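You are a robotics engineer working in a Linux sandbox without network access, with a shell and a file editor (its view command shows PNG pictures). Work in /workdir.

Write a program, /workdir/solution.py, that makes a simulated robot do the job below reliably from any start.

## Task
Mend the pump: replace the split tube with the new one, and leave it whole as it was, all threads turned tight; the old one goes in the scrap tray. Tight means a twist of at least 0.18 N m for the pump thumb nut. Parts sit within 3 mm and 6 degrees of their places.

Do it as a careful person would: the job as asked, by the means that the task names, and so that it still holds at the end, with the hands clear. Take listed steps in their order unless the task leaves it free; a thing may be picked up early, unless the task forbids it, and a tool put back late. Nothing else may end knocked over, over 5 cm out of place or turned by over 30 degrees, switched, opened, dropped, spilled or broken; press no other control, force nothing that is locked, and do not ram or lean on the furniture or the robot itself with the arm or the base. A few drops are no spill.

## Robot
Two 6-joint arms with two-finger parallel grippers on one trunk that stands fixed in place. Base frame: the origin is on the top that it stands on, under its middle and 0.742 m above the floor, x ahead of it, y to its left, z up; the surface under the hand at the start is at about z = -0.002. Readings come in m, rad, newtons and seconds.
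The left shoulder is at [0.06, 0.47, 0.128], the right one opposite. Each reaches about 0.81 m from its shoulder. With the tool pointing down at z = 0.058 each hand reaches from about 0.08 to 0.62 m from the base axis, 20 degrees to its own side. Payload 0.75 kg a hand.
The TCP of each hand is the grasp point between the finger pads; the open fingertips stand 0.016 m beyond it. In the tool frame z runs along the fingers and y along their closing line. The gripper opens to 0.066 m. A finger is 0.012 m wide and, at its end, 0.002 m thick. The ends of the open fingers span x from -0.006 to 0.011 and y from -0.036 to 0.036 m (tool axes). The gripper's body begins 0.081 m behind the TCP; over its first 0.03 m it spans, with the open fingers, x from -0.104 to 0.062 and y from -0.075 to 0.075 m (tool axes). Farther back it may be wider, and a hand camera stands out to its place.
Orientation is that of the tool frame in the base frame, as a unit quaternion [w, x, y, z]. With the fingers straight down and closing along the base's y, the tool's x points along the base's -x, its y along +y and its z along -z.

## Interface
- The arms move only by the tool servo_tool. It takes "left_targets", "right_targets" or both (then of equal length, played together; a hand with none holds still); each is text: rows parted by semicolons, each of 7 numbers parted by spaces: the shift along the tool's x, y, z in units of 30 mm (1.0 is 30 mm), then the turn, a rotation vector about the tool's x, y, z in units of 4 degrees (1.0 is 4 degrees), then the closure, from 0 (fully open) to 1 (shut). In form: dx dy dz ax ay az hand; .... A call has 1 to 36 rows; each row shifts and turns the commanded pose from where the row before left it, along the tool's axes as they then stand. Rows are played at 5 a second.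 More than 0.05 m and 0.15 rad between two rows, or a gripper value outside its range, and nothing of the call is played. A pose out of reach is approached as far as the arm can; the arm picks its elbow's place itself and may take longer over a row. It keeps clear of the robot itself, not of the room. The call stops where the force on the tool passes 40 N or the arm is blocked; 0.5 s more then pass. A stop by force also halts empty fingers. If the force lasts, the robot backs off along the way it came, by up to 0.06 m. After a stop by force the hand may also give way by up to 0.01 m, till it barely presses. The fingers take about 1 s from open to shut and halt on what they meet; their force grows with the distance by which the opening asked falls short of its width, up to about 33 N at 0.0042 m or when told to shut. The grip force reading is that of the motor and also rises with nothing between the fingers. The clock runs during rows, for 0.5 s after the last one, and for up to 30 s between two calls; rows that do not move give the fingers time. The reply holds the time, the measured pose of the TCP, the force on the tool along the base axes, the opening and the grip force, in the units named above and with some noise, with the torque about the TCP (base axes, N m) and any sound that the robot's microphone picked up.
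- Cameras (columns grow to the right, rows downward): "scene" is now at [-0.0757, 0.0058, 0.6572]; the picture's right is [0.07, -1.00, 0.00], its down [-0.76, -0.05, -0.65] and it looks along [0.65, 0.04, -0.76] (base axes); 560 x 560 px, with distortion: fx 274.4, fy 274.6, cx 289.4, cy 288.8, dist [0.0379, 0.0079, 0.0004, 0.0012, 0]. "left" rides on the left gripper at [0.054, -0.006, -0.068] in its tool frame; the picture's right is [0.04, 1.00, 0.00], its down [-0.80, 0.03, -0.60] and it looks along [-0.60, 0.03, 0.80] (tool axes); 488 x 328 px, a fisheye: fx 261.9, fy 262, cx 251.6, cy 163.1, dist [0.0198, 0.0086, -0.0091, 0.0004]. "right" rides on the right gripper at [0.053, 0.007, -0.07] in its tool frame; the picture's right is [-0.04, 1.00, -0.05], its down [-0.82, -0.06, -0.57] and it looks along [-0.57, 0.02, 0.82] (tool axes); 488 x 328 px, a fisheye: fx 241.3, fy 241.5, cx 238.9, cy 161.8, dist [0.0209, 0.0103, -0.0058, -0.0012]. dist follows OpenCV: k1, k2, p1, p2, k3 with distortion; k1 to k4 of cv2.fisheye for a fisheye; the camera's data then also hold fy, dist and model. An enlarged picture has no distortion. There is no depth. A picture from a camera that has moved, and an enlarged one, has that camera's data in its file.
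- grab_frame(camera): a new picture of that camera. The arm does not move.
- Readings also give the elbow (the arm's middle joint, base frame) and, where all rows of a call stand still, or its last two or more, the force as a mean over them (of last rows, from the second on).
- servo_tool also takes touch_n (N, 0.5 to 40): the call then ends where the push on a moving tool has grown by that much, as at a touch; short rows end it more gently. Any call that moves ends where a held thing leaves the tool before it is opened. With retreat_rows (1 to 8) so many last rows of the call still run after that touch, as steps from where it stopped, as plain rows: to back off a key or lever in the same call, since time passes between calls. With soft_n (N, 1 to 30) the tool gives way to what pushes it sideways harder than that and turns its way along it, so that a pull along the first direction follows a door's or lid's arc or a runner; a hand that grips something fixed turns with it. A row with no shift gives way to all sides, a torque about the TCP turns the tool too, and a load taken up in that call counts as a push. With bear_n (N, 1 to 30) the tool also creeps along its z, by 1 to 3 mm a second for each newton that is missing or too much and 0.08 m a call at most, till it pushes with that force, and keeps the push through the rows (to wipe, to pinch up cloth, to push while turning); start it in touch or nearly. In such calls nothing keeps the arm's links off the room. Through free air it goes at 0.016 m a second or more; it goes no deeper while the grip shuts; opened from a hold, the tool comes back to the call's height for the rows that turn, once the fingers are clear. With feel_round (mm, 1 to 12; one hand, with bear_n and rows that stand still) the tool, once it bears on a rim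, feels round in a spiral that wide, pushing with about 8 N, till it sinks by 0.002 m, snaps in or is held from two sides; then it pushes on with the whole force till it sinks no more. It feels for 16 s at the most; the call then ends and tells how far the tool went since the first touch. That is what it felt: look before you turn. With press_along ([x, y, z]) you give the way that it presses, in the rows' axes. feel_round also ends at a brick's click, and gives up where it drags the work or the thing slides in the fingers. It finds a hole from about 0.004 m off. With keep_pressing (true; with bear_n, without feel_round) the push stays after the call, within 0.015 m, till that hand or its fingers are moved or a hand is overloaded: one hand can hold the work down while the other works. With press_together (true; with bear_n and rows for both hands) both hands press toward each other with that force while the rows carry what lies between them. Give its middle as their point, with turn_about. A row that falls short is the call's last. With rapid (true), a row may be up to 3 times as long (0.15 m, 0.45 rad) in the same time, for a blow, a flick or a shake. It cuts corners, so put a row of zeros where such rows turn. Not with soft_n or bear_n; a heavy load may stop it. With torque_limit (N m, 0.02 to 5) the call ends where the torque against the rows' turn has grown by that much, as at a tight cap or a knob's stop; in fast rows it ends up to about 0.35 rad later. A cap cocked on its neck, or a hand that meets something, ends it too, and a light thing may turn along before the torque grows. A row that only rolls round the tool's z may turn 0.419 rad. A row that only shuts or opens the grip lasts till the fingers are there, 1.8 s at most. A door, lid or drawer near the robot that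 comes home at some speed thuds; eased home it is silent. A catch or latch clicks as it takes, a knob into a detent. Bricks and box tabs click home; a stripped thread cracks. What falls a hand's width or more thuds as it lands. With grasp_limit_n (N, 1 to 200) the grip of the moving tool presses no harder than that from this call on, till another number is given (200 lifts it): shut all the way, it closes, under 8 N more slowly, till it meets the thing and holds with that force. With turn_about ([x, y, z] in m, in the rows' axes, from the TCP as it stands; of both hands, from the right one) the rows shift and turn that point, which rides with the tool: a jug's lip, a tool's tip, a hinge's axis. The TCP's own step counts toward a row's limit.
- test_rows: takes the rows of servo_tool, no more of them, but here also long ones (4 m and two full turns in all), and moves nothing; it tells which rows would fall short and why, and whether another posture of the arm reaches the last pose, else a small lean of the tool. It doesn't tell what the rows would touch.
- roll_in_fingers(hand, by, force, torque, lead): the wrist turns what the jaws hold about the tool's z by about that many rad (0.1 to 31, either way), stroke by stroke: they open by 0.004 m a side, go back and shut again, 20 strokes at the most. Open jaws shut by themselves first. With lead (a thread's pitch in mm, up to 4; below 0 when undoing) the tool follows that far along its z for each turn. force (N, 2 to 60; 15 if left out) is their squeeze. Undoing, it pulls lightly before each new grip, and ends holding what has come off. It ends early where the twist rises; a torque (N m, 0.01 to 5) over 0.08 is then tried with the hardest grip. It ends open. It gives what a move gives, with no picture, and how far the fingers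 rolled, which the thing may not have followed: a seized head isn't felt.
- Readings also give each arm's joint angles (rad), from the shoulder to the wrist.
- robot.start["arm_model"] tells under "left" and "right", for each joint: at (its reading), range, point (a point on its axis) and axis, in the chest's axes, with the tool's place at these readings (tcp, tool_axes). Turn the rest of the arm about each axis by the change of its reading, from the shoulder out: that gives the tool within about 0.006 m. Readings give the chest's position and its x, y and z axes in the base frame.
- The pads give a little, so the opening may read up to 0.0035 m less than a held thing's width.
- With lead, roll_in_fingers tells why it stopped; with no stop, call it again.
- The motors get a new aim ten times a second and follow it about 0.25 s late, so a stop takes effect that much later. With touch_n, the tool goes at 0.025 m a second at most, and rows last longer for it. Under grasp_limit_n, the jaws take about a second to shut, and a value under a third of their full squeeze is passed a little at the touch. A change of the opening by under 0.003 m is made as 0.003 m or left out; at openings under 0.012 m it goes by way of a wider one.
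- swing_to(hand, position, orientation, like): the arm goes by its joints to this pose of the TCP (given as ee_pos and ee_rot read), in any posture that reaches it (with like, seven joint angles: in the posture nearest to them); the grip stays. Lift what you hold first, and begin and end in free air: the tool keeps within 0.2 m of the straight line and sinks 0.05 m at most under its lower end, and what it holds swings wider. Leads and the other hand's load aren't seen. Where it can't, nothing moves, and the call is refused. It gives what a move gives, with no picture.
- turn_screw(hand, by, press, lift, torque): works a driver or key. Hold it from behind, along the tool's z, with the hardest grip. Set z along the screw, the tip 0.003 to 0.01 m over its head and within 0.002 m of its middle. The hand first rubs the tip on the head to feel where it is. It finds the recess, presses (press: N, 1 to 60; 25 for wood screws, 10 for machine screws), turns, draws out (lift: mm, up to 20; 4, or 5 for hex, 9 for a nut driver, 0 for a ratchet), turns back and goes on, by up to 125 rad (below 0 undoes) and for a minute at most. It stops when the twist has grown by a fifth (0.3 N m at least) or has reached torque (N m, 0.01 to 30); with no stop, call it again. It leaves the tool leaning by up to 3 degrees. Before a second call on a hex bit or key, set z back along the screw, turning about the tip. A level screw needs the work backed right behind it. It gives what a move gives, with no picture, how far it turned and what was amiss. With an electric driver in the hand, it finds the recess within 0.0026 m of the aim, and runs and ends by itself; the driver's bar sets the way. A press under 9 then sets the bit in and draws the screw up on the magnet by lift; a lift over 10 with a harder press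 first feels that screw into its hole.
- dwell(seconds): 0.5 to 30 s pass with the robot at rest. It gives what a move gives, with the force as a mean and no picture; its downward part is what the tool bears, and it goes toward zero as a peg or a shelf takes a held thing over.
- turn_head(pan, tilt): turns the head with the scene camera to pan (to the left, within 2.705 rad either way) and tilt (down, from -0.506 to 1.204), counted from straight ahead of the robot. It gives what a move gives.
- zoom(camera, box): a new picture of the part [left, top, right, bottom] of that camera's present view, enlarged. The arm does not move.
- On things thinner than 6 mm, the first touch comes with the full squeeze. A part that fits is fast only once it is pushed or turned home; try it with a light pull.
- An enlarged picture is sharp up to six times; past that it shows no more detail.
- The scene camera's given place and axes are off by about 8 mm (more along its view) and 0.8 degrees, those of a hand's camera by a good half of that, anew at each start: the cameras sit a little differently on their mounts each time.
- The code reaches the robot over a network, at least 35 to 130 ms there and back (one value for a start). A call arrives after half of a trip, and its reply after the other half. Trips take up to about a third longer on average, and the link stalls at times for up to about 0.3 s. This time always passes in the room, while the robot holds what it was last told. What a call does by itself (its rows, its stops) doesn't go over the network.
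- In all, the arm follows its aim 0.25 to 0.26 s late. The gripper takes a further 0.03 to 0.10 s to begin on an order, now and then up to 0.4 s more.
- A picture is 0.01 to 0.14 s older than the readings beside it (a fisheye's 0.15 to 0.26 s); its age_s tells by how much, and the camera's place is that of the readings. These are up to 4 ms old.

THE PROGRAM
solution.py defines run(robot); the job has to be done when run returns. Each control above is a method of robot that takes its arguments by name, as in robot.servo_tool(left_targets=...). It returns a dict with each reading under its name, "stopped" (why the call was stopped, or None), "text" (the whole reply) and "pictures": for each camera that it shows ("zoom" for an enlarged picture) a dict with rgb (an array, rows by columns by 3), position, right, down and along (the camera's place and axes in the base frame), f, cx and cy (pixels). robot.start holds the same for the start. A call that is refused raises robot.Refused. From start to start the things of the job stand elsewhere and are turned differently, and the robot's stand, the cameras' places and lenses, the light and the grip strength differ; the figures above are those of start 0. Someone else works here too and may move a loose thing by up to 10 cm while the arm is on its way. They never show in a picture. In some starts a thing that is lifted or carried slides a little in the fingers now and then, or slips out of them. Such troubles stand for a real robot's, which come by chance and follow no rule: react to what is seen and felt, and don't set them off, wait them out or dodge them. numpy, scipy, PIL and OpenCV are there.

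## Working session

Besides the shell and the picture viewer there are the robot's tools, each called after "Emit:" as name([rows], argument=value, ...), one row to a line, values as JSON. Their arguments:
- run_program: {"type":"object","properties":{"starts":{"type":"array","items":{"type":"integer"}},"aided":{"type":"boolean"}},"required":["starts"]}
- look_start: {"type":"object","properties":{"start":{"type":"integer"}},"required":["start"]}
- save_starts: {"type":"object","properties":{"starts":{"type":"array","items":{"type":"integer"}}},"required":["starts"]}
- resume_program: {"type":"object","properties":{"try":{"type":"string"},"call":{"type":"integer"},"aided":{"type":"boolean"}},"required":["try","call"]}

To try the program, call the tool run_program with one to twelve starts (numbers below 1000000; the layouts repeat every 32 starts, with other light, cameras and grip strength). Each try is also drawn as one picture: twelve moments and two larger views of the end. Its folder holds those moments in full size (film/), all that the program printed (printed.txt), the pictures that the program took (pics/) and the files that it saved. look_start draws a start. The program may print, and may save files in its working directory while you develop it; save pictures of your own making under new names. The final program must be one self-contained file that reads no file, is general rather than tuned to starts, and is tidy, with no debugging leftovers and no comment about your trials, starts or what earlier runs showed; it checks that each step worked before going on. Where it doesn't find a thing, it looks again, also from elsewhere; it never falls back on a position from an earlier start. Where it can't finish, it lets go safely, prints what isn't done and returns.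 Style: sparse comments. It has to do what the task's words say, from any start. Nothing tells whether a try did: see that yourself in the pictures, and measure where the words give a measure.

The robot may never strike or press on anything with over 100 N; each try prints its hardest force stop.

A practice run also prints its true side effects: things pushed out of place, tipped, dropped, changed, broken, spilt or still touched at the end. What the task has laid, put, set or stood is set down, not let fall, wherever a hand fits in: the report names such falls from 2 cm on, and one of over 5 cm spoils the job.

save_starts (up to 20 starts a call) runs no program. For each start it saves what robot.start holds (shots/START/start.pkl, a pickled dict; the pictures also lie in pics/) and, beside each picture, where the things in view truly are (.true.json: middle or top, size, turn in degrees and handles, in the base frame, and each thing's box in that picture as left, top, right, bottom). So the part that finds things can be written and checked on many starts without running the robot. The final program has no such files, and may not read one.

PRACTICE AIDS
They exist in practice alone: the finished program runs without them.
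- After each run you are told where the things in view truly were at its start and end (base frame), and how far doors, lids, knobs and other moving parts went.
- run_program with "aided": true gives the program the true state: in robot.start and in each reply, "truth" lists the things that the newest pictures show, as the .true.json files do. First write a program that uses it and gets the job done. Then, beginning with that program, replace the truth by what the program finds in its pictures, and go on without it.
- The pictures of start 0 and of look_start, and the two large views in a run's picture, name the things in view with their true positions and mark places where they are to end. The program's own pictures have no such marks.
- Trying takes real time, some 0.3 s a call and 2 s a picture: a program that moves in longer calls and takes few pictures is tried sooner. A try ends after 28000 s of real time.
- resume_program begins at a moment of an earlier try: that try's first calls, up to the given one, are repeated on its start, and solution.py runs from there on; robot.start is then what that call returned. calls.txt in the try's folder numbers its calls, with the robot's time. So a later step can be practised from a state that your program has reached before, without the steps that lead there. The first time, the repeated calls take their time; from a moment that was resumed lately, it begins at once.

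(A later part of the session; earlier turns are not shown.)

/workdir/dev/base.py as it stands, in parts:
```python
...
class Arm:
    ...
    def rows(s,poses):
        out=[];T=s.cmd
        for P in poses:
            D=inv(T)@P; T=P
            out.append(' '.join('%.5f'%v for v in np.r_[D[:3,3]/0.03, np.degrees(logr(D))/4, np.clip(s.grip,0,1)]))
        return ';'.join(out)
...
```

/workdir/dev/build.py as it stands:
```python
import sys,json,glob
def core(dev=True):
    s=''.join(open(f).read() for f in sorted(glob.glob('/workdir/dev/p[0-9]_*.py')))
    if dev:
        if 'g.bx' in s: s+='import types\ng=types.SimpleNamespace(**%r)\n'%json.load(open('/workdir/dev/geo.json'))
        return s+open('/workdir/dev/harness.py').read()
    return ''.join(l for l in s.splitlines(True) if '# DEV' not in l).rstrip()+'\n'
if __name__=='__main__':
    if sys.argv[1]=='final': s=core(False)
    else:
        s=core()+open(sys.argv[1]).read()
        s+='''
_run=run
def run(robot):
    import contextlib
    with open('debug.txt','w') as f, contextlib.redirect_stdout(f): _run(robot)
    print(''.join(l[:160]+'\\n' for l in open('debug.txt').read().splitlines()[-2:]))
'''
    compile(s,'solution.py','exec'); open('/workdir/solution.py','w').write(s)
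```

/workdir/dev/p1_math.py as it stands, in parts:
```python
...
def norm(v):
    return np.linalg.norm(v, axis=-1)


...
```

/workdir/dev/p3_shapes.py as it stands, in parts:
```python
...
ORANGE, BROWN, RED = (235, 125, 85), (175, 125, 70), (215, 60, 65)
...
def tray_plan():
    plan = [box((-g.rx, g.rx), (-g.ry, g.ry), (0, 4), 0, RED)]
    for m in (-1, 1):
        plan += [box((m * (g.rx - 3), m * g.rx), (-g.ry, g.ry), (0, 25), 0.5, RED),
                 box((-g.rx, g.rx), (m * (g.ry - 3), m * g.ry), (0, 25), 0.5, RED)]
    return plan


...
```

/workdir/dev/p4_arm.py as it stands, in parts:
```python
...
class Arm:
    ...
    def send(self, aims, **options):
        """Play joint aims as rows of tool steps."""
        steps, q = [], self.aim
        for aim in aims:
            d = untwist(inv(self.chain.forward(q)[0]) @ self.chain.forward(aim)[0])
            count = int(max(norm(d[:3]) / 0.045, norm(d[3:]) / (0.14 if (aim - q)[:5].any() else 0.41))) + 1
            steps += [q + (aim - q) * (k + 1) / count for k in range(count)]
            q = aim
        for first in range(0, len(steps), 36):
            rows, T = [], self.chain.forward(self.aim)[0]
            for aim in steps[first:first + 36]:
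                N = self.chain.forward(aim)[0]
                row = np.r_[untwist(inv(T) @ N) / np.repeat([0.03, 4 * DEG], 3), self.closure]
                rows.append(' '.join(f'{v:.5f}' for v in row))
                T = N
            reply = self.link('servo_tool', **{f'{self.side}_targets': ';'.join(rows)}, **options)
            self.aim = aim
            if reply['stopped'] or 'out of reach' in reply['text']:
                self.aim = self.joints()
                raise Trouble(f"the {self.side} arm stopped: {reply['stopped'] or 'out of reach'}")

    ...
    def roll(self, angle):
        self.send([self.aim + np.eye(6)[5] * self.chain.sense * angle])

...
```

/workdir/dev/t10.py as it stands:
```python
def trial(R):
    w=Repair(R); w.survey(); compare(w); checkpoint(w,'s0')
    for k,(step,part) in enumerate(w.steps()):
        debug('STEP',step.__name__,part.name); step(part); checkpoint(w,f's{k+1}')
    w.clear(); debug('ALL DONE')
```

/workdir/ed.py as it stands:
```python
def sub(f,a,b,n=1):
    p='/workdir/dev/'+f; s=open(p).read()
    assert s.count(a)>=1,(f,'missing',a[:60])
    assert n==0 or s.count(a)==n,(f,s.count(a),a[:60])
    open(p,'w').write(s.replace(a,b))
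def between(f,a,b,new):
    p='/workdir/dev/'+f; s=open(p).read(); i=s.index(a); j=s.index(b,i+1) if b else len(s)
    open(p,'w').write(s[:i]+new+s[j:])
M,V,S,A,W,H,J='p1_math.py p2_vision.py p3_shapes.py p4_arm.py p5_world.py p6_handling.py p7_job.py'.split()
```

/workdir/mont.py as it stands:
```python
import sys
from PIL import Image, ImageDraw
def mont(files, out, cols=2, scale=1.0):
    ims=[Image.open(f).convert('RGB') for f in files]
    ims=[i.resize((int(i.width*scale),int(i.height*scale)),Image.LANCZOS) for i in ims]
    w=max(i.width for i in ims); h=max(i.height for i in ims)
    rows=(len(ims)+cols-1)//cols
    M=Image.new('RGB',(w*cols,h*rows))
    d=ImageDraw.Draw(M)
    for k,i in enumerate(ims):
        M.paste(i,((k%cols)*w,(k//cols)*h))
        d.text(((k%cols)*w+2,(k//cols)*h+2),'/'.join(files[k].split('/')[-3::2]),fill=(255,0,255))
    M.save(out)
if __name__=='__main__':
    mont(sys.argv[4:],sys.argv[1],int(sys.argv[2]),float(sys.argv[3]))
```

View /tmp/m.png

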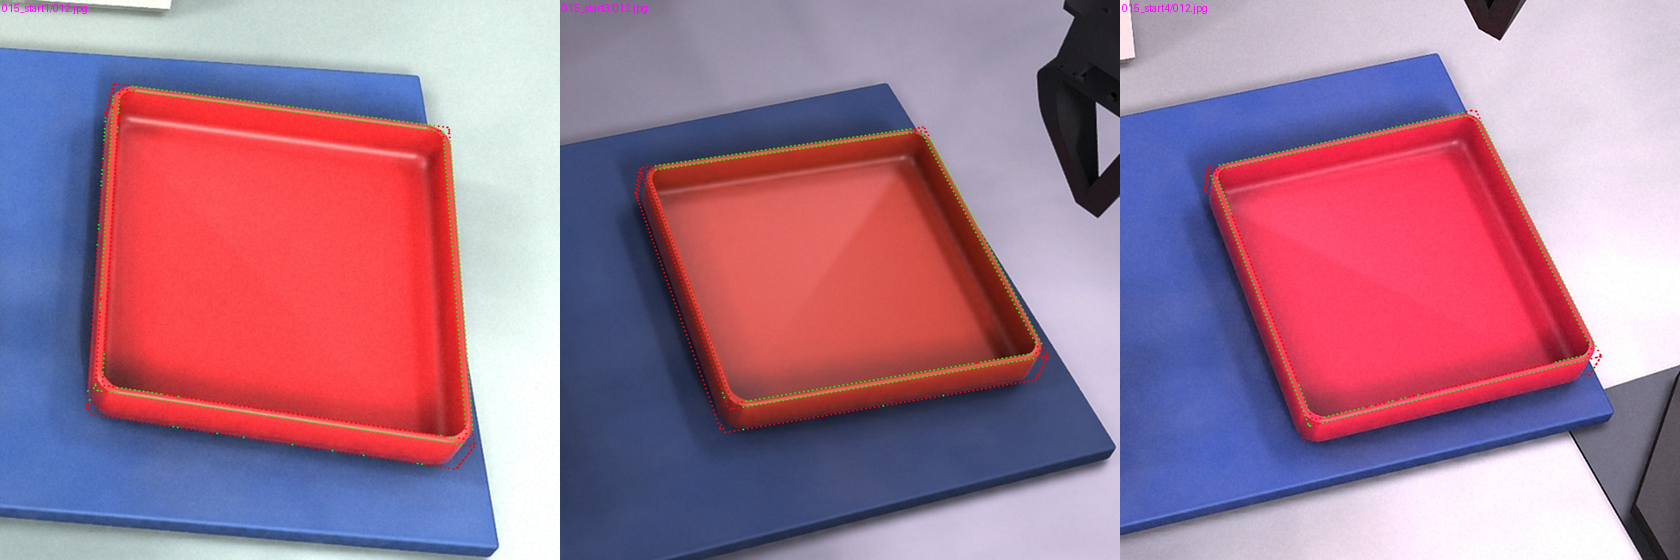

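```bash
cd /workdir && python3 - <<'E'
from ed import *
between(S,'def tray_plan','def tube_plan','''def tray_plan():
    half = [(75, -74), (75, 74), (69, 80), (-69, 80)]
    rim = np.array(half + [(-x, -y) for x, y in half])
    floor = [(*0.94 * corner, z) for corner in rim for z in (0, 4)]
    section = ((0.94, 0), (1, 8), (1, 25), (0.96, 25))
    walls = [[(*k * corner, z) for corner in ends for k, z in section] for ends in zip(rim, np.roll(rim, 1, 0))]
    return [(points, 0, RED, {}) for points in [floor] + walls]


''')
E
python3 dev/build.py dev/t10.py
```

```text
(no output)
```

Emit:
run_program(starts=[0,3,4,13], aided=true)

```text
start 0: the program ran to its end; ended at 61 s after 41 calls; force stops 0; side effects: the hand isn't clear of pump nut0; picture: runs/016_start0/film.png
truly, at the start (base frame, m): pump rotor middle [0.316, 0.021, 0.068], turned -77.0 degrees; new tube middle [0.318, 0.197, 0.024], turned -75.0 degrees; pump cover middle [0.312, 0.02, 0.088], turned -77.0 degrees; pump thumb nut middle [0.3, 0.071, 0.09], turned -77.0 degrees; pump thumb nut middle [0.324, -0.03, 0.091], turned 3.0 degrees; split tube middle [0.296, 0.017, 0.075], turned -77.0 degrees; scrap tray top [0.396, -0.193, 0.013], turned 95.0 degrees; detergent pump middle [0.312, 0.021, 0.053], turned -77.0 degrees; scrap tray middle [0.396, -0.193, 0.021], turned 95.0 degrees; detergent pump board middle [0.33, 0.025, 0.009], turned -77.0 degrees; detergent pump leaflet middle [0.597, 0.032, 0.13], turned -77.0 degrees
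truly, at the end (base frame, m): pump rotor middle [0.316, 0.021, 0.068], turned -77.0 degrees; new tube middle [0.318, 0.197, 0.024], turned -75.0 degrees; pump cover middle [0.312, 0.02, 0.088], turned -77.0 degrees; pump thumb nut middle [0.301, 0.071, 0.091], turned 84.0 degrees; pump thumb nut middle [0.324, -0.03, 0.091], turned 3.0 degrees; split tube middle [0.296, 0.017, 0.075], turned -77.0 degrees; scrap tray top [0.396, -0.193, 0.013], turned 95.0 degrees; detergent pump middle [0.312, 0.021, 0.053], turned -77.0 degrees; detergent pump board middle [0.33, 0.025, 0.009], turned -77.0 degrees; scrap tray middle [0.396, -0.193, 0.021], turned 95.0 degrees; detergent pump leaflet middle [0.597, 0.032, 0.13], turned -77.0 degrees
<run_path>.Trouble: servo_tool was refused: row 1 steps farther than a row can; nothing moved
[40 60s] real time 71 cpu 10

start 3: the program ran to its end; ended at 59 s after 42 calls; force stops 0; side effects: the hand isn't clear of pump cover; picture: runs/016_start3/film.png
truly, at the start (base frame, m): pump rotor middle [0.312, -0.037, 0.07], turned -83.0 degrees; new tube middle [0.311, 0.107, 0.025], turned -171.0 degrees; pump cover middle [0.307, -0.037, 0.091], turned -83.0 degrees; pump thumb nut middle [0.301, 0.016, 0.093], turned -83.0 degrees; pump thumb nut middle [0.314, -0.09, 0.093], turned -83.0 degrees; split tube middle [0.29, -0.039, 0.077], turned -83.0 degrees; scrap tray top [0.356, -0.28, 0.013], turned 4.0 degrees; detergent pump middle [0.307, -0.037, 0.055], turned -83.0 degrees; detergent pump board middle [0.326, -0.035, 0.009], turned -83.0 degrees; detergent pump leaflet middle [0.583, 0.096, 0.131], turned -85.0 degrees; scrap tray middle [0.356, -0.28, 0.022], turned 4.0 degrees
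truly, at the end (base frame, m): pump rotor middle [0.312, -0.037, 0.07], turned -83.0 degrees; new tube middle [0.311, 0.107, 0.025], turned -171.0 degrees; pump cover middle [0.307, -0.037, 0.091], turned -83.0 degrees; pump thumb nut middle [0.301, 0.016, 0.093], turned 81.0 degrees; pump thumb nut middle [0.314, -0.09, 0.093], turned -83.0 degrees; split tube middle [0.291, -0.039, 0.077], turned -83.0 degrees; scrap tray top [0.356, -0.28, 0.013], turned 4.0 degrees; detergent pump middle [0.308, -0.037, 0.055], turned -83.0 degrees; detergent pump board middle [0.326, -0.035, 0.009], turned -83.0 degrees; scrap tray middle [0.356, -0.28, 0.022], turned 4.0 degrees; detergent pump leaflet middle [0.583, 0.096, 0.131], turned -85.0 degrees
<run_path>.Trouble: servo_tool was refused: row 1 steps farther than a row can; nothing moved
[41 58s] real time 69 cpu 10

start 4: the program ran to its end; ended at 63 s after 41 calls; force stops 0; side effects: the hand isn't clear of pump cover; picture: runs/016_start4/film.png
truly, at the start (base frame, m): pump rotor middle [0.285, -0.057, 0.07], turned -95.0 degrees; new tube middle [0.348, 0.08, 0.025], turned 103.0 degrees; pump cover middle [0.281, -0.057, 0.09], turned -95.0 degrees; pump thumb nut middle [0.286, -0.005, 0.092], turned -95.0 degrees; pump thumb nut middle [0.277, -0.109, 0.092], turned -95.0 degrees; split tube middle [0.264, -0.055, 0.077], turned -95.0 degrees; scrap tray top [0.255, -0.309, 0.014], turned 86.0 degrees; detergent pump middle [0.281, -0.057, 0.055], turned -95.0 degrees; detergent pump board middle [0.3, -0.058, 0.01], turned -95.0 degrees; scrap tray middle [0.255, -0.309, 0.022], turned 86.0 degrees; detergent pump leaflet middle [0.564, -0.041, 0.131], turned -95.0 degrees
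truly, at the end (base frame, m): pump rotor middle [0.285, -0.057, 0.07], turned -95.0 degrees; new tube middle [0.348, 0.08, 0.025], turned 103.0 degrees; pump cover middle [0.281, -0.057, 0.09], turned -95.0 degrees; pump thumb nut middle [0.286, -0.005, 0.092], turned 63.0 degrees; pump thumb nut middle [0.277, -0.109, 0.092], turned -95.0 degrees; split tube middle [0.264, -0.055, 0.077], turned -95.0 degrees; scrap tray top [0.255, -0.309, 0.014], turned 86.0 degrees; detergent pump middle [0.281, -0.057, 0.055], turned -95.0 degrees; detergent pump board middle [0.3, -0.058, 0.01], turned -95.0 degrees; detergent pump leaflet middle [0.564, -0.041, 0.131], turned -95.0 degrees; scrap tray middle [0.255, -0.309, 0.022], turned 86.0 degrees
<run_path>.Trouble: servo_tool was refused: row 1 steps farther than a row can; nothing moved
[40 63s] real time 71 cpu 10

start 13: the program ran to its end; ended at 60 s after 41 calls; force stops 0; side effects: the hand isn't clear of pump nut0; picture: runs/016_start13/film.png
truly, at the start (base frame, m): pump rotor middle [0.327, 0.041, 0.069], turned -87.0 degrees; new tube middle [0.416, 0.203, 0.021], turned 2.0 degrees; pump cover middle [0.322, 0.041, 0.09], turned -87.0 degrees; pump thumb nut middle [0.319, 0.096, 0.092], turned -87.0 degrees; pump thumb nut middle [0.325, -0.015, 0.092], turned -87.0 degrees; split tube middle [0.304, 0.04, 0.076], turned -87.0 degrees; scrap tray top [0.324, -0.222, 0.01], turned 88.0 degrees; detergent pump middle [0.322, 0.041, 0.053], turned -87.0 degrees; detergent pump board middle [0.342, 0.042, 0.006], turned -87.0 degrees; scrap tray middle [0.324, -0.222, 0.018], turned 88.0 degrees; detergent pump leaflet middle [0.606, 0.022, 0.126], turned -83.0 degrees
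truly, at the end (base frame, m): pump rotor middle [0.327, 0.041, 0.069], turned -87.0 degrees; new tube middle [0.416, 0.203, 0.021], turned 2.0 degrees; pump cover middle [0.322, 0.04, 0.09], turned -87.0 degrees; pump thumb nut middle [0.319, 0.096, 0.092], turned 73.0 degrees; pump thumb nut middle [0.325, -0.015, 0.092], turned -87.0 degrees; split tube middle [0.304, 0.04, 0.076], turned -87.0 degrees; scrap tray top [0.324, -0.222, 0.01], turned 88.0 degrees; detergent pump middle [0.322, 0.041, 0.053], turned -87.0 degrees; detergent pump board middle [0.342, 0.042, 0.006], turned -87.0 degrees; scrap tray middle [0.324, -0.222, 0.018], turned 88.0 degrees; detergent pump leaflet middle [0.606, 0.022, 0.126], turned -83.0 degrees
<run_path>.Trouble: servo_tool was refused: row 1 steps farther than a row can; nothing moved
[40 60s] real time 70 cpu 11
```

```bash
cd /workdir && python3 - <<'E'
from ed import *
sub(A,'''            count = int(max(norm(d[:3]) / 0.045, norm(d[3:]) / (0.14 if (aim - q)[:5].any() else 0.41))) + 1
''','''            angle = max(norm(d[3:]), abs(aim[5] - q[5]))
            count = int(max(norm(d[:3]) / 0.045, angle / (0.14 if (aim - q)[:5].any() else 0.41))) + 1
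''')
E
python3 dev/build.py dev/t10.py; ./d 016_start13 | tail -n 50 | head -n 28
```

```text
[30 42s] CHECKPOINT s0
[30 42s] STEP take_off_nut left nut
[32 47s] fit 14 left 0.78 cam [-0.7 0.2 0.4 -0.1 0 0] pump 0.71 [0.1 0.2 0 0 0 0] left nut 0.83 [0 0.1 -0.2 0 0 0] cover 0.92 right nut 0.00 split tube 0.72 
[34 50s] fit 15 left 0.79 cam [-0.5 0 0.5 -0.1 0 0] pump 0.71 [0 0.1 0 0 0 0] left nut 0.87 [0.1 0 0 0 0 -0.2] cover 0.92 right nut 0.00 split tube 0.69 
[35 53s] settle [-1.3 1.3 -3.3 0.1 0.4 -0.2] [-1.6 2.2 11.4 4.8 -7.3 -6.5]
[36 55s] settle [0.2 0.5 -1.5 -0.1 0 0.3] [-1.5 5 8.7 1.9 -5.3 0.1]
[37 56s] took left nut 0.02 [-0.1 0.1 -1.6 -0.2 0 0.3]
[39 58s] fit 16 left 0.63 cam [-0.8 -0.5 0.9 0.1 0.2 -0.6] pump 0.80 [-0.1 0.2 0 0 0 0.9] left nut 0.76 [-0.3 -0.1 0.6 0 0 8] cover 0.78 right nut 0.00 split tube 0.37 
[39 58s] height 0.32
[39 58s] TRUTH pump thumb nut [([0.31, 0.09, 0.09], 73.0, 0, [0.08, 0.1]), ([0.32, -0.01, 0.09], -87.0, 0, [0.08, 0.09])]
Traceback (most recent call last):
 File "solution.py", line 431, in __call__
 reply = getattr(self.robot, name)(**arguments)
 File "solution.py", line 1354, in f
 r=getattr(s.robot,n)(**k); s.calls+=1
Refused: row 1 steps farther than a row can; nothing moved
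During handling of the above exception, another exception occurred:
Traceback (most recent call last):
 File "solution.py", line 1401, in run
 try: trial(R)
 ~~~~~^^^
 File "solution.py", line 1409, in trial
 debug('STEP',step.__name__,part.name); step(part); checkpoint(w,f's{k+1}')
```

Emit:
run_program(starts=[0,3,4,13], aided=true)

```text
start 0: the program ran to its end; ended at 389 s after 232 calls; force stops 0; side effects: pump tube old is still touched; picture: runs/017_start0/film.png
truly, at the start (base frame, m): pump rotor middle [0.316, 0.021, 0.068], turned -77.0 degrees; new tube middle [0.318, 0.197, 0.024], turned -75.0 degrees; pump cover middle [0.312, 0.02, 0.088], turned -77.0 degrees; pump thumb nut middle [0.3, 0.071, 0.09], turned -77.0 degrees; pump thumb nut middle [0.324, -0.03, 0.091], turned 3.0 degrees; split tube middle [0.296, 0.017, 0.075], turned -77.0 degrees; scrap tray top [0.396, -0.193, 0.013], turned 95.0 degrees; detergent pump middle [0.312, 0.021, 0.053], turned -77.0 degrees; scrap tray middle [0.396, -0.193, 0.021], turned 95.0 degrees; detergent pump board middle [0.33, 0.025, 0.009], turned -77.0 degrees; detergent pump leaflet middle [0.597, 0.032, 0.13], turned -77.0 degrees
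truly, at the end (base frame, m): pump rotor middle [0.316, 0.021, 0.068], turned -77.0 degrees; new tube middle [0.318, 0.197, 0.024], turned -75.0 degrees; pump cover middle [0.117, 0.134, 0.007], turned -77.0 degrees; pump thumb nut middle [0.237, 0.115, 0.016], turned -2.0 degrees; pump thumb nut middle [0.2, -0.061, 0.005], turned 118.0 degrees; split tube middle [0.4, -0.191, 0.079], turned -175.0 degrees; scrap tray top [0.396, -0.193, 0.013], turned 95.0 degrees; scrap tray middle [0.396, -0.193, 0.021], turned 95.0 degrees; detergent pump middle [0.312, 0.02, 0.053], turned -77.0 degrees; detergent pump board middle [0.33, 0.025, 0.009], turned -77.0 degrees; detergent pump leaflet middle [0.597, 0.032, 0.13], turned -77.0 degrees
<run_path>.Trouble: the split tube is not where it was
[232 389s] real time 510 cpu 19

start 3: the program ran to its end; ended at 372 s after 221 calls; force stops 0; side effects: the hand isn't clear of pump cover; picture: runs/017_start3/film.png
truly, at the start (base frame, m): pump rotor middle [0.312, -0.037, 0.07], turned -83.0 degrees; new tube middle [0.311, 0.107, 0.025], turned -171.0 degrees; pump cover middle [0.307, -0.037, 0.091], turned -83.0 degrees; pump thumb nut middle [0.301, 0.016, 0.093], turned -83.0 degrees; pump thumb nut middle [0.314, -0.09, 0.093], turned -83.0 degrees; split tube middle [0.29, -0.039, 0.077], turned -83.0 degrees; scrap tray top [0.356, -0.28, 0.013], turned 4.0 degrees; detergent pump middle [0.307, -0.037, 0.055], turned -83.0 degrees; detergent pump board middle [0.326, -0.035, 0.009], turned -83.0 degrees; detergent pump leaflet middle [0.583, 0.096, 0.131], turned -85.0 degrees; scrap tray middle [0.356, -0.28, 0.022], turned 4.0 degrees
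truly, at the end (base frame, m): pump rotor middle [0.3, -0.05, 0.07], turned -83.0 degrees; new tube middle [0.301, 0.095, 0.025], turned -171.0 degrees; pump cover middle [0.295, -0.05, 0.091], turned -83.0 degrees; pump thumb nut middle [0.226, 0.049, 0.017], turned -158.0 degrees; pump thumb nut middle [0.302, -0.103, 0.099], turned 134.0 degrees; split tube middle [0.279, -0.052, 0.077], turned -83.0 degrees; scrap tray top [0.343, -0.292, 0.013], turned 3.0 degrees; detergent pump middle [0.296, -0.05, 0.055], turned -83.0 degrees; detergent pump board middle [0.315, -0.047, 0.009], turned -83.0 degrees; scrap tray middle [0.343, -0.292, 0.022], turned 3.0 degrees; detergent pump leaflet middle [0.583, 0.096, 0.131], turned -85.0 degrees
<run_path>.Trouble: the right arm stopped: stopped in row 8 (right hand): the held thing left the tool; the commanded pose is now the measured one
[221 372s] real time 529 cpu 17

start 4: the program ran to its end; ended at 258 s after 149 calls; force stops 0; side effects: pump nut0 is still touched; picture: runs/017_start4/film.png
truly, at the start (base frame, m): pump rotor middle [0.285, -0.057, 0.07], turned -95.0 degrees; new tube middle [0.348, 0.08, 0.025], turned 103.0 degrees; pump cover middle [0.281, -0.057, 0.09], turned -95.0 degrees; pump thumb nut middle [0.286, -0.005, 0.092], turned -95.0 degrees; pump thumb nut middle [0.277, -0.109, 0.092], turned -95.0 degrees; split tube middle [0.264, -0.055, 0.077], turned -95.0 degrees; scrap tray top [0.255, -0.309, 0.014], turned 86.0 degrees; detergent pump middle [0.281, -0.057, 0.055], turned -95.0 degrees; detergent pump board middle [0.3, -0.058, 0.01], turned -95.0 degrees; scrap tray middle [0.255, -0.309, 0.022], turned 86.0 degrees; detergent pump leaflet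 middle [0.564, -0.041, 0.131], turned -95.0 degrees
truly, at the end (base frame, m): pump rotor middle [0.286, -0.057, 0.07], turned -95.0 degrees; new tube middle [0.349, 0.08, 0.025], turned 103.0 degrees; pump cover middle [0.281, -0.057, 0.09], turned -95.0 degrees; pump thumb nut middle [0.285, -0.005, 0.098], turned -80.0 degrees; pump thumb nut middle [0.277, -0.109, 0.092], turned -95.0 degrees; split tube middle [0.264, -0.055, 0.077], turned -95.0 degrees; scrap tray top [0.256, -0.309, 0.014], turned 86.0 degrees; detergent pump middle [0.281, -0.057, 0.055], turned -95.0 degrees; detergent pump board middle [0.3, -0.058, 0.01], turned -95.0 degrees; detergent pump leaflet middle [0.564, -0.041, 0.131], turned -95.0 degrees; scrap tray middle [0.256, -0.309, 0.022], turned 86.0 degrees
<run_path>.Trouble: the left nut does not come off
[149 258s] real time 355 cpu 15

start 13: the program ran to its end; ended at 411 s after 238 calls; force stops 0; side effects: pump nut1 is still touched; picture: runs/017_start13/film.png
truly, at the start (base frame, m): pump rotor middle [0.327, 0.041, 0.069], turned -87.0 degrees; new tube middle [0.416, 0.203, 0.021], turned 2.0 degrees; pump cover middle [0.322, 0.041, 0.09], turned -87.0 degrees; pump thumb nut middle [0.319, 0.096, 0.092], turned -87.0 degrees; pump thumb nut middle [0.325, -0.015, 0.092], turned -87.0 degrees; split tube middle [0.304, 0.04, 0.076], turned -87.0 degrees; scrap tray top [0.324, -0.222, 0.01], turned 88.0 degrees; detergent pump middle [0.322, 0.041, 0.053], turned -87.0 degrees; detergent pump board middle [0.342, 0.042, 0.006], turned -87.0 degrees; scrap tray middle [0.324, -0.222, 0.018], turned 88.0 degrees; detergent pump leaflet middle [0.606, 0.022, 0.126], turned -83.0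 degrees
truly, at the end (base frame, m): pump rotor middle [0.326, 0.041, 0.069], turned -87.0 degrees; new tube middle [0.416, 0.202, 0.021], turned 2.0 degrees; pump cover middle [0.322, 0.04, 0.09], turned -88.0 degrees; pump thumb nut middle [0.277, 0.159, 0.013], turned -11.0 degrees; pump thumb nut middle [0.325, -0.015, 0.099], turned -66.0 degrees; split tube middle [0.304, 0.039, 0.076], turned -87.0 degrees; scrap tray top [0.324, -0.222, 0.01], turned 88.0 degrees; detergent pump middle [0.322, 0.04, 0.053], turned -87.0 degrees; detergent pump board middle [0.342, 0.042, 0.006], turned -87.0 degrees; scrap tray middle [0.324, -0.222, 0.018], turned 88.0 degrees; detergent pump leaflet middle [0.606, 0.022, 0.126], turned -83.0 degrees
<run_path>.Trouble: the right nut does not come off
[238 410s] real time 591 cpu 19
```

```bash
cd /workdir && sed -i 's/; s\/(\\.\[0-9\]\[0-9\])\[0-9\]\\b\/\\1\/g//' d && cat d | tail -1; for s in 0 3 4 13; do echo == $s; ./d 017_start$s 'height|lifted|STEP|touched|STOP' | sed -E 's/\[[0-9]+ [0-9]+s\] //; s/height //; s/(\.[0-9])[0-9]+/\1/g' | tr '\n' ';'; done; echo; ./d 017_start3 | grep -v TRUTH | grep -B14 STOPPED;  ./d 017_start0 | grep -B12 Traceback
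```

```text
grep -E "${2:-.}" /workdir/runs/$1/debug.txt | sed -E 's/ +/ /g; s/\[ /[/g; s/ \]/]/g; s/-0\.( |\])/0\1/g; s/([0-9])\.( |\])/\1\2/g' | cut -c1-${W:-190}
== 0
STEP take_off_nut left nut;0.4;0.9;1.5;2.2;2.9;3.6;4.3;5.1;5.5;5.4;lifted 11.5 lag -6.3;touched left nut [4.1 -3.1 -3];STEP take_off_nut right nut;1.4;2.1;2.8;3.6;4.3;5.0;6.0;6.0;lifted 10.1 lag -7.7;touched right nut [2.9 4 -3.2];STEP put_aside cover;touched cover [3.7 -3.1 -3.6];STEP scrap split tube; debug('STEP',step.__name__,part.name); step(part); checkpoint(w,f's{k+1}');== 3
STEP take_off_nut left nut;0.3;0.9;1.6;2.4;3.2;3.9;4.8;5.4;5.4;lifted 5.7 lag -11.4;5.3;lifted 5.4 lag -12.1;4.9;lifted 5.4 lag -10.4;5.2;lifted 5.4 lag -11.8;5.2;lifted 6.3 lag -11.2;5.6;lifted 8.8 lag -8.8;touched left nut [2.7 -4.8 -2.1];STEP take_off_nut right nut;0.5;1.0;1.6;2.3;3.0;3.8;4.5;5.2;5.0;lifted 7.0 lag -7.0;STOPPED servo_tool stopped in row 8 (right hand): the held thing left the tool; the commanded pose is now the measured one; debug('STEP',step.__name__,part.name); step(part); checkpoint(w,f's{k+1}');== 4
STEP take_off_nut left nut;0.1;0.7;1.4;2.1;2.9;3.7;4.5;4.7;lifted 4.9 lag -12.0;4.7;lifted 4.8 lag -11.8;5.0;lifted 5.1 lag -12.0;5.1;lifted 5.0 lag -11.9;4.7;lifted 4.8 lag -11.8;5.4;5.3;lifted 5.1 lag -11.9;5.5;5.0;lifted 5.0 lag -11.9; debug('STEP',step.__name__,part.name); step(part); checkpoint(w,f's{k+1}');== 13
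STEP take_off_nut left nut;0.3;0.9;1.6;2.4;3.1;3.9;4.7;5.5;5.6;lifted 8.0 lag -9.5;touched left nut [3.7 -2.7 -3.6];STEP take_off_nut right nut;0.3;0.6;0.8;2.0;3.1;3.9;4.7;5.3;6.6;6.3;lifted 6.8 lag -11.6;7.4;6.6;lifted 7.7 lag -10.3;6.9;lifted 8.8 lag -9.1;7.3;lifted 8.1 lag -9.2;7.0;lifted 8.2 lag -10.4;6.9;lifted 7.5 lag -10.3; debug('STEP',step.__name__,part.name); step(part); checkpoint(w,f's{k+1}');
[199 331s] fit 47 right 0.65 cam [0.9 0.5 0.9 -0.1 0 0.2] pump 0.66 [0.1 -0.3 0 0 0 -0.4] right nut 0.69 [0 -0.1 0.8 0 0 -4.6] cover 0.84 split tube 0.34 
[199 331s] height 3.827
[201 337s] settle [-0.3 -0.1 0.7 0.4 0 -0.2] [-0.8 -10.7 3.8 2.7 -3.3 9.5]
[204 342s] fit 48 right 0.67 cam [0.7 0.5 0.9 -0.2 0 -0.3] pump 0.67 [0.1 -0.2 0 0 0 0.3] right nut 0.71 [0 0 0.8 0 0 -5] cover 0.85 split tube 0.39 
[204 342s] height 4.590
[206 347s] settle [-0.7 -0.6 1.2 0.2 0.2 0.2] [-0.6 -9.6 2.8 4 1.6 11.8]
[209 352s] fit 49 right 0.65 cam [0.5 0.3 1 -0.2 0 0] pump 0.67 [0.1 -0.1 0 0 0 -0.1] right nut 0.66 [0.1 0 0.7 0 0 -3.3] cover 0.85 split tube 0.36 
[209 352s] height 5.295
[211 357s] settle [-0.6 0.1 1.5 0.3 0.1 0] [0 -8.8 2.2 3.6 0 9.8]
[214 362s] fit 50 right 0.65 cam [0.1 0 1.1 -0.3 0.1 0.1] pump 0.66 [0 0 0 0 0 -0.2] right nut 0.68 [-0.1 0 -0.2 0 0 -2.3] cover 0.85 split tube 0.33 
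[214 362s] height 5.069
[216 363s] fit 51 right 0.67 cam [-1 -0.2 -2.1 -0.5 0.3 1] pump 0.70 [0 0.3 0 0 0 -1.5] right nut 0.70 [-0.1 -0.1 0.2 0.1 -0.2 -1] cover 0.84 split tube 0.38 
[216 363s] lifted 7.054 lag -7.014
[219 369s] settle [-0.4 -0.1 0.3 0 0.2 -0.9] [-0.2 -0.5 2.4 3 0.3 13.2]
[221 372s] STOPPED servo_tool stopped in row 8 (right hand): the held thing left the tool; the commanded pose is now the measured one
[215 357s] STEP scrap split tube
[215 357s] plan split tube right cost 1.438 grasp 9 to [403.2 -207.4 11.9]
[218 363s] fit 50 right 0.81 cam [0.3 -1.4 0.1 0 0 -0.1] pump 0.79 [-0.4 0 0 0 0 0] split tube 0.84 [-0.1 0.1 0.1 -0.1 0 0]
[220 366s] fit 51 right 0.76 cam [0.1 -1.1 0.1 -0.1 0.1 -0.1] pump 0.73 [-0.3 0 0 0 0 0] split tube 0.81 [0 0 0.1 -0.1 0 0]
[221 369s] settle [-2.2 0.4 -3.8 0.3 0.3 0.1] [1.6 -2.2 20 6.2 -20.3 -1.2]
[222 371s] settle [-0.8 -1.2 -1.3 0 -0.1 0.1] [1.5 -1 18.5 4.8 -12.8 -2]
[223 373s] settle [-0.7 -0.2 0.3 0.3 -0.2 -0.1] [1.6 -0.7 15.6 6.8 -9.4 -0.3]
[224 374s] took split tube 0.005 [-0.8 -0.4 1.4 0.3 -0.2 0]
[227 377s] fit 52 right 0.71 cam [0.1 -0.4 0.4 -0.1 0.2 -0.1] pump 0.76 [-0.1 0 0 0 0 0.1] split tube 0.64 [-0.4 0.5 -0.4 0.1 0 0.1]
[230 384s] fit 53 right 0.71 cam [0.1 -0.3 0.8 0 0.1 0] pump 0.74 [-0.1 0 0 0 0 0] split tube 0.68 [0 0 -0.1 -0.1 0.1 -0.1]
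[232 389s] fit 54 right 0.34 cam [0 0 0 0 0 0] split tube 0.34 [0.3 -0.1 -0.2 0.1 0 0.2]
[232 389s] fit 55 right 0.33 cam [0 0 0 0 0 0] split tube 0.33 [0.3 -0.1 -0.3 0.1 0 0.2]
Traceback (most recent call last):
```

```bash
cd /workdir && cat > lg.py <<'E'
import pickle,sys,numpy as np
L=[x for x in pickle.load(open(f'/workdir/runs/{sys.argv[1]}/log.pkl','rb')) if x[0]!='fit']
a,b=int(sys.argv[2]),int(sys.argv[3]); off=int(sys.argv[4]) if len(sys.argv)>4 else 0
for i in range(a,b+1):
    n,k,r=L[i-off]
    if n!='servo_tool': print(i,n); continue
    s='left' if 'left_targets' in k else 'right'; rows=k[s+'_targets'].split(';')
    print(i,s,len(rows),[round(float(v),2) for v in rows[-1].split()],r['time_s'],r[s+'_ee_pos'],r[s+'_joint angles'],r[s+'_wrist_force'],r[s+'_torque'],r[s+'_finger_gap'],r[s+'_grasp_force'])
print(L[b-off][2]['text'][-300:])
E
python3 lg.py 017_start3 213 221; ls runs/017_start3/pics | tail -8; python3 mont.py /tmp/m.png 3 1 $(ls runs/017_start3/pics/*.png | tail -6)
```

```text
213 right 14 [-0.0, 0.0, 0.0, -0.0, -0.0, -5.83, 1.0] 361.8 [0.3136, -0.0896, 0.1102] [0.983, 0.377, 0.0, 1.447, -0.002, 1.314, -2.831] [5.1, 7.6, 1.5] [-0.09, 0.03, -0.11] 0.0255 33.3
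214 zoom
215 right 1 [0.01, -0.0, -0.29, 0.08, 0.26, -0.0, 1.0] 362.8 [0.3135, -0.0897, 0.1152] [0.983, 0.367, 0.0, 1.447, -0.002, 1.316, -2.843] [3.2, 6.6, -0.4] [-0.13, 0.01, -0.1] 0.0255 32.9
216 zoom
217 right 1 [-0.01, 0.0, 0.23, -0.06, -0.21, 0.0, 1.0] 363.8 [0.3135, -0.0897, 0.1156] [0.983, 0.365, 0.0, 1.447, -0.002, 1.316, -2.845] [0.0, -2.7, -1.0] [0.12, 0.0, 0.0] 0.0255 33.6
218 right 3 [0.0, 0.0, 0.0, 0.0, 0.0, 0.0, 0.48] 365.2 [0.3133, -0.09, 0.1156] [0.983, 0.365, 0.0, 1.447, -0.002, 1.318, -2.845] [-1.9, -0.7, -0.5] [0.13, -0.04, -0.05] 0.0344 0.1
219 right 14 [-0.0, 0.0, 0.0, 0.0, 0.0, 5.83, 0.48] 368.6 [0.3138, -0.0895, 0.1157] [0.983, 0.365, 0.0, 1.447, -0.002, 1.314, 2.836] [2.2, 3.3, 1.8] [-0.11, 0.0, 0.1] 0.0344 0.0
220 right 3 [0.0, 0.0, 0.0, 0.0, 0.0, 0.0, 1.0] 370.0 [0.3136, -0.0892, 0.1156] [0.983, 0.365, 0.0, 1.447, 0.0, 1.314, 2.843] [3.5, 4.1, 2.4] [-0.05, 0.09, 0.13] 0.0255 33.5
221 right 14 [-0.0, -0.0, 0.0, -0.0, -0.0, -5.83, 1.0] 372.4 [0.3186, -0.0884, 0.1184] [0.977, 0.365, 0.0, 1.436, -0.002, 1.307, -0.194] [0.6, 1.3, 0.9] [-0.13, 0.0, 0.15] 0.0 23.4
ht joints allow a turn about the tool's z of: [3.142, -2.793]
chest position: [-0.0001, -0.0, 0.128]
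chest axes: [[1.0, 0.0, 0.0], [0.0, 1.0, 0.0], [0.0, 0.0, 1.0]]
head pan, tilt: [-0.148, 0.833]
stopped in row 8 (right hand): the held thing left the tool; the commanded pose is now the measured one
239_zoom.json
239_zoom.png
245_zoom.json
245_zoom.png
250_zoom.json
250_zoom.png
252_zoom.json
252_zoom.png
```

View /workdir/runs/017_start3/film.png

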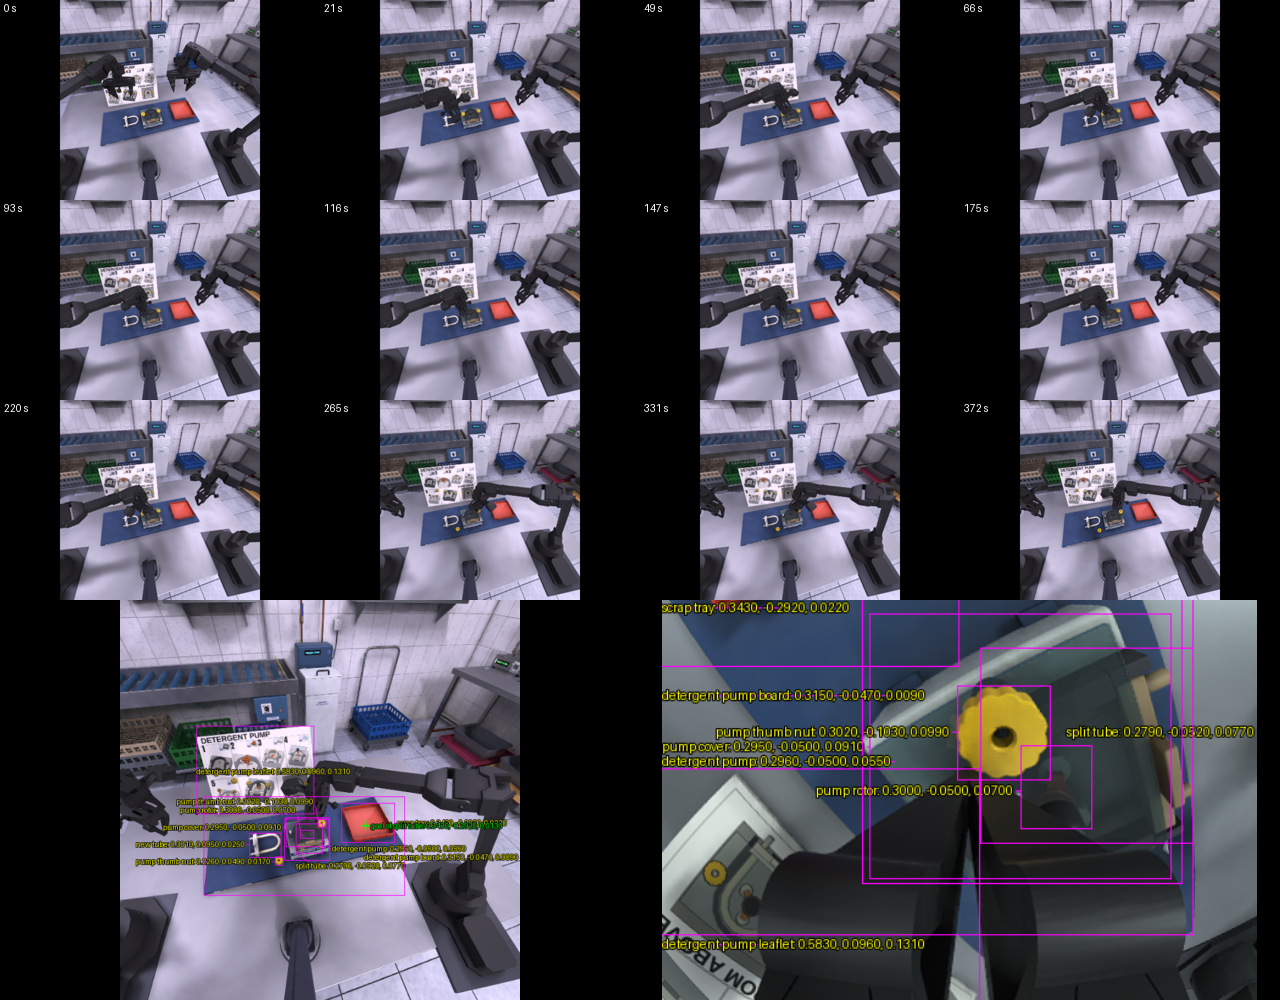

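```bash
cd /workdir && python3 mont.py /tmp/m.png 3 0.5 runs/017_start0/fits/0{48,49,54}.jpg; ./d 017_start0 'fit (2[4-9]|3[7-9]|4)'; ./d 017_start0 'lower' | head -14
```

```text
[10 13s] fit 4 left 0.72 cam [1.5 -0.3 -0.7 -0.2 -0.4 -0.1] left nut 0.82 [0 0 -0.1 0 0 0.1] right nut 0.87 [0 0 1.1 0 0 0.7] pump 0.71 cover 0.83 split tube 0.45 
[87 155s] fit 24 left 0.71 cam [0 -0.1 0.6 -0.6 0.1 -0.1] pump 0.93 [0 0 0 0 0 0.1] left nut 0.89 [0.1 -0.1 0.5 0 0 -3.9] cover 0.86 right nut 0.00 split tube 0.36 
[92 165s] fit 25 left 0.71 cam [-0.1 -0.4 0.6 -0.7 0.1 -0.1] pump 0.92 [-0.1 0.1 0 0 0 0.1] left nut 0.85 [0 0.1 -0.1 0 0 -3.6] cover 0.86 right nut 0.00 split tube 0.37 
[94 166s] fit 26 left 0.70 cam [0.3 -0.2 0.7 -0.6 0.1 0.2] pump 0.93 [-0.1 -0.1 0 0 0 -0.3] left nut 0.79 [0.1 0.2 0.2 -0.3 0.3 -0.9] cover 0.89 right nut 0.00 split tube 0.33 
[97 168s] fit 27 left 0.73 cam [0.3 -0.3 0.5 -0.6 0.1 0.1] pump 0.94 [-0.1 -0.1 0 0 0 -0.1] left nut 0.84 [0.1 0.1 0.1 -0.2 0.1 0] cover 0.91 right nut 0.00 split tube 0.34 
[99 174s] fit 28 left 0.77 cam [0 0 0 0 0 0] left nut 0.77 [0.2 0 0.3 0 0.2 0.1]
[112 186s] fit 29 left 0.94 cam [0 0 0 0 0 0] left nut 0.94 [-0.1 0.4 0.7 0.2 -0.1 0]
[156 271s] fit 37 right 0.67 cam [0.4 0.7 0.7 0 0.3 -0.2] pump 0.65 [0.2 -0.1 0 0 0 0.3] right nut 0.80 [0 -0.1 0.7 0 0 -4.4] cover 0.78 split tube 0.42 
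[161 281s] fit 38 right 0.66 cam [0.4 0.6 0.9 0 0.2 0] pump 0.66 [0.1 -0.2 0 0 0 0] right nut 0.77 [0 -0.1 1 0 0 -3.1] cover 0.79 split tube 0.41 
[166 291s] fit 39 right 0.68 cam [0.5 0.5 0.9 0 0.3 0.1] pump 0.68 [0.1 -0.2 0 0 0 -0.3] right nut 0.78 [-0.3 0 0 0 0 -3.8] cover 0.80 split tube 0.42 
[168 292s] fit 40 right 0.69 cam [0.1 0.5 0.6 -0.1 0.2 0.3] pump 0.69 [0.1 -0.1 0 0 0 -0.4] right nut 0.74 [-0.1 0 0.1 -0.2 -0.3 -0.2] cover 0.81 split tube 0.48 
[171 294s] fit 41 right 0.66 cam [-0.5 0.2 0.5 -0.1 0.1 0.1] pump 0.68 [0.1 0.1 0 0 0 -0.1] right nut 0.66 [0 0.1 0 0 -0.1 1.6] cover 0.81 split tube 0.46 
[173 302s] fit 42 right 0.73 cam [0 0 0 0 0 0] right nut 0.73 [0.2 -0.3 -0.3 0 -0.4 -1.1]
[187 315s] fit 43 right 0.87 cam [0 0 0 0 0 0] right nut 0.87 [-0.1 -0.5 -0.1 0.1 0 0.2]
[190 322s] fit 44 left 0.75 cam [-0.6 0 -0.3 0 0 0.1] pump 0.69 [0 0.2 0 0 0 -0.1] cover 0.92 [0 0 0 0 -0.1 0] split tube 0.63 
[192 325s] fit 45 left 0.71 cam [-0.5 0.1 0.1 -0.1 0 0] pump 0.69 [0.1 0.1 0 0 0 -0.1] cover 0.85 [-0.4 0 0 0.1 -0.1 0] split tube 0.59 
[198 334s] fit 46 left 0.73 cam [-0.3 -0.4 0.1 -0.1 -0.1 0] pump 0.74 [-0.1 0.1 0 0 0 -0.1] cover 0.78 [0.3 0.6 -0.2 0 -0.1 0] split tube 0.64 
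[201 342s] fit 47 left 0.74 cam [-0.2 -0.2 0 -0.2 0 0] pump 0.76 [0 0.1 0 0 0 0] cover 0.79 [0 0.2 0 -0.2 0 0] split tube 0.64 
[203 345s] fit 48 left 0.95 cam [0 0 0 0 0 0] cover 0.95 [0 0 0 0.1 0 0]
[215 357s] fit 49 left 0.98 cam [0 0 0 0 0 0] cover 0.98 [-0.4 -0.5 0.6 -0.3 1 -0.2]
[101 177s] lower 3.219 lag 7.275 xy [242.4 119] F [0.3, -2.4, 3.7]
[102 178s] lower 6.734 lag 6.760 xy [242.7 118.7] F [0.4, -2.3, 3.1]
[103 178s] lower 9.342 lag 7.152 xy [242.5 118.4] F [1.3, -0.6, 3.0]
[104 179s] lower 12.314 lag 7.180 xy [242.7 118.2] F [0.8, -1.1, 3.5]
[105 180s] lower 16.181 lag 6.313 xy [242.7 118.4] F [0.9, -0.6, 3.7]
[106 181s] lower 16.436 lag 9.058 xy [242.7 117.8] F [0.1, -0.6, 7.0]
[107 182s] lower 16.549 lag 11.944 xy [242.8 117.6] F [-0.8, 0.5, 16.5]
[175 304s] lower 2.679 lag 7.433 xy [203.1 -59.4] F [0.7, 1.8, 1.9]
[176 305s] lower 6.210 lag 6.902 xy [203 -58.8] F [0.0, 0.7, 3.0]
[177 306s] lower 9.047 lag 7.065 xy [202.6 -58.3] F [0.4, 1.0, 2.6]
[178 307s] lower 11.345 lag 7.767 xy [202.5 -58] F [0.3, 1.9, 3.5]
[179 308s] lower 14.700 lag 7.412 xy [202.7 -57.7] F [0.4, 2.7, 2.8]
[180 309s] lower 16.490 lag 8.621 xy [202.5 -57.4] F [0.9, 1.3, 6.5]
[181 310s] lower 16.491 lag 11.620 xy [202.5 -57.3] F [0.9, 1.6, 12.3]
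```

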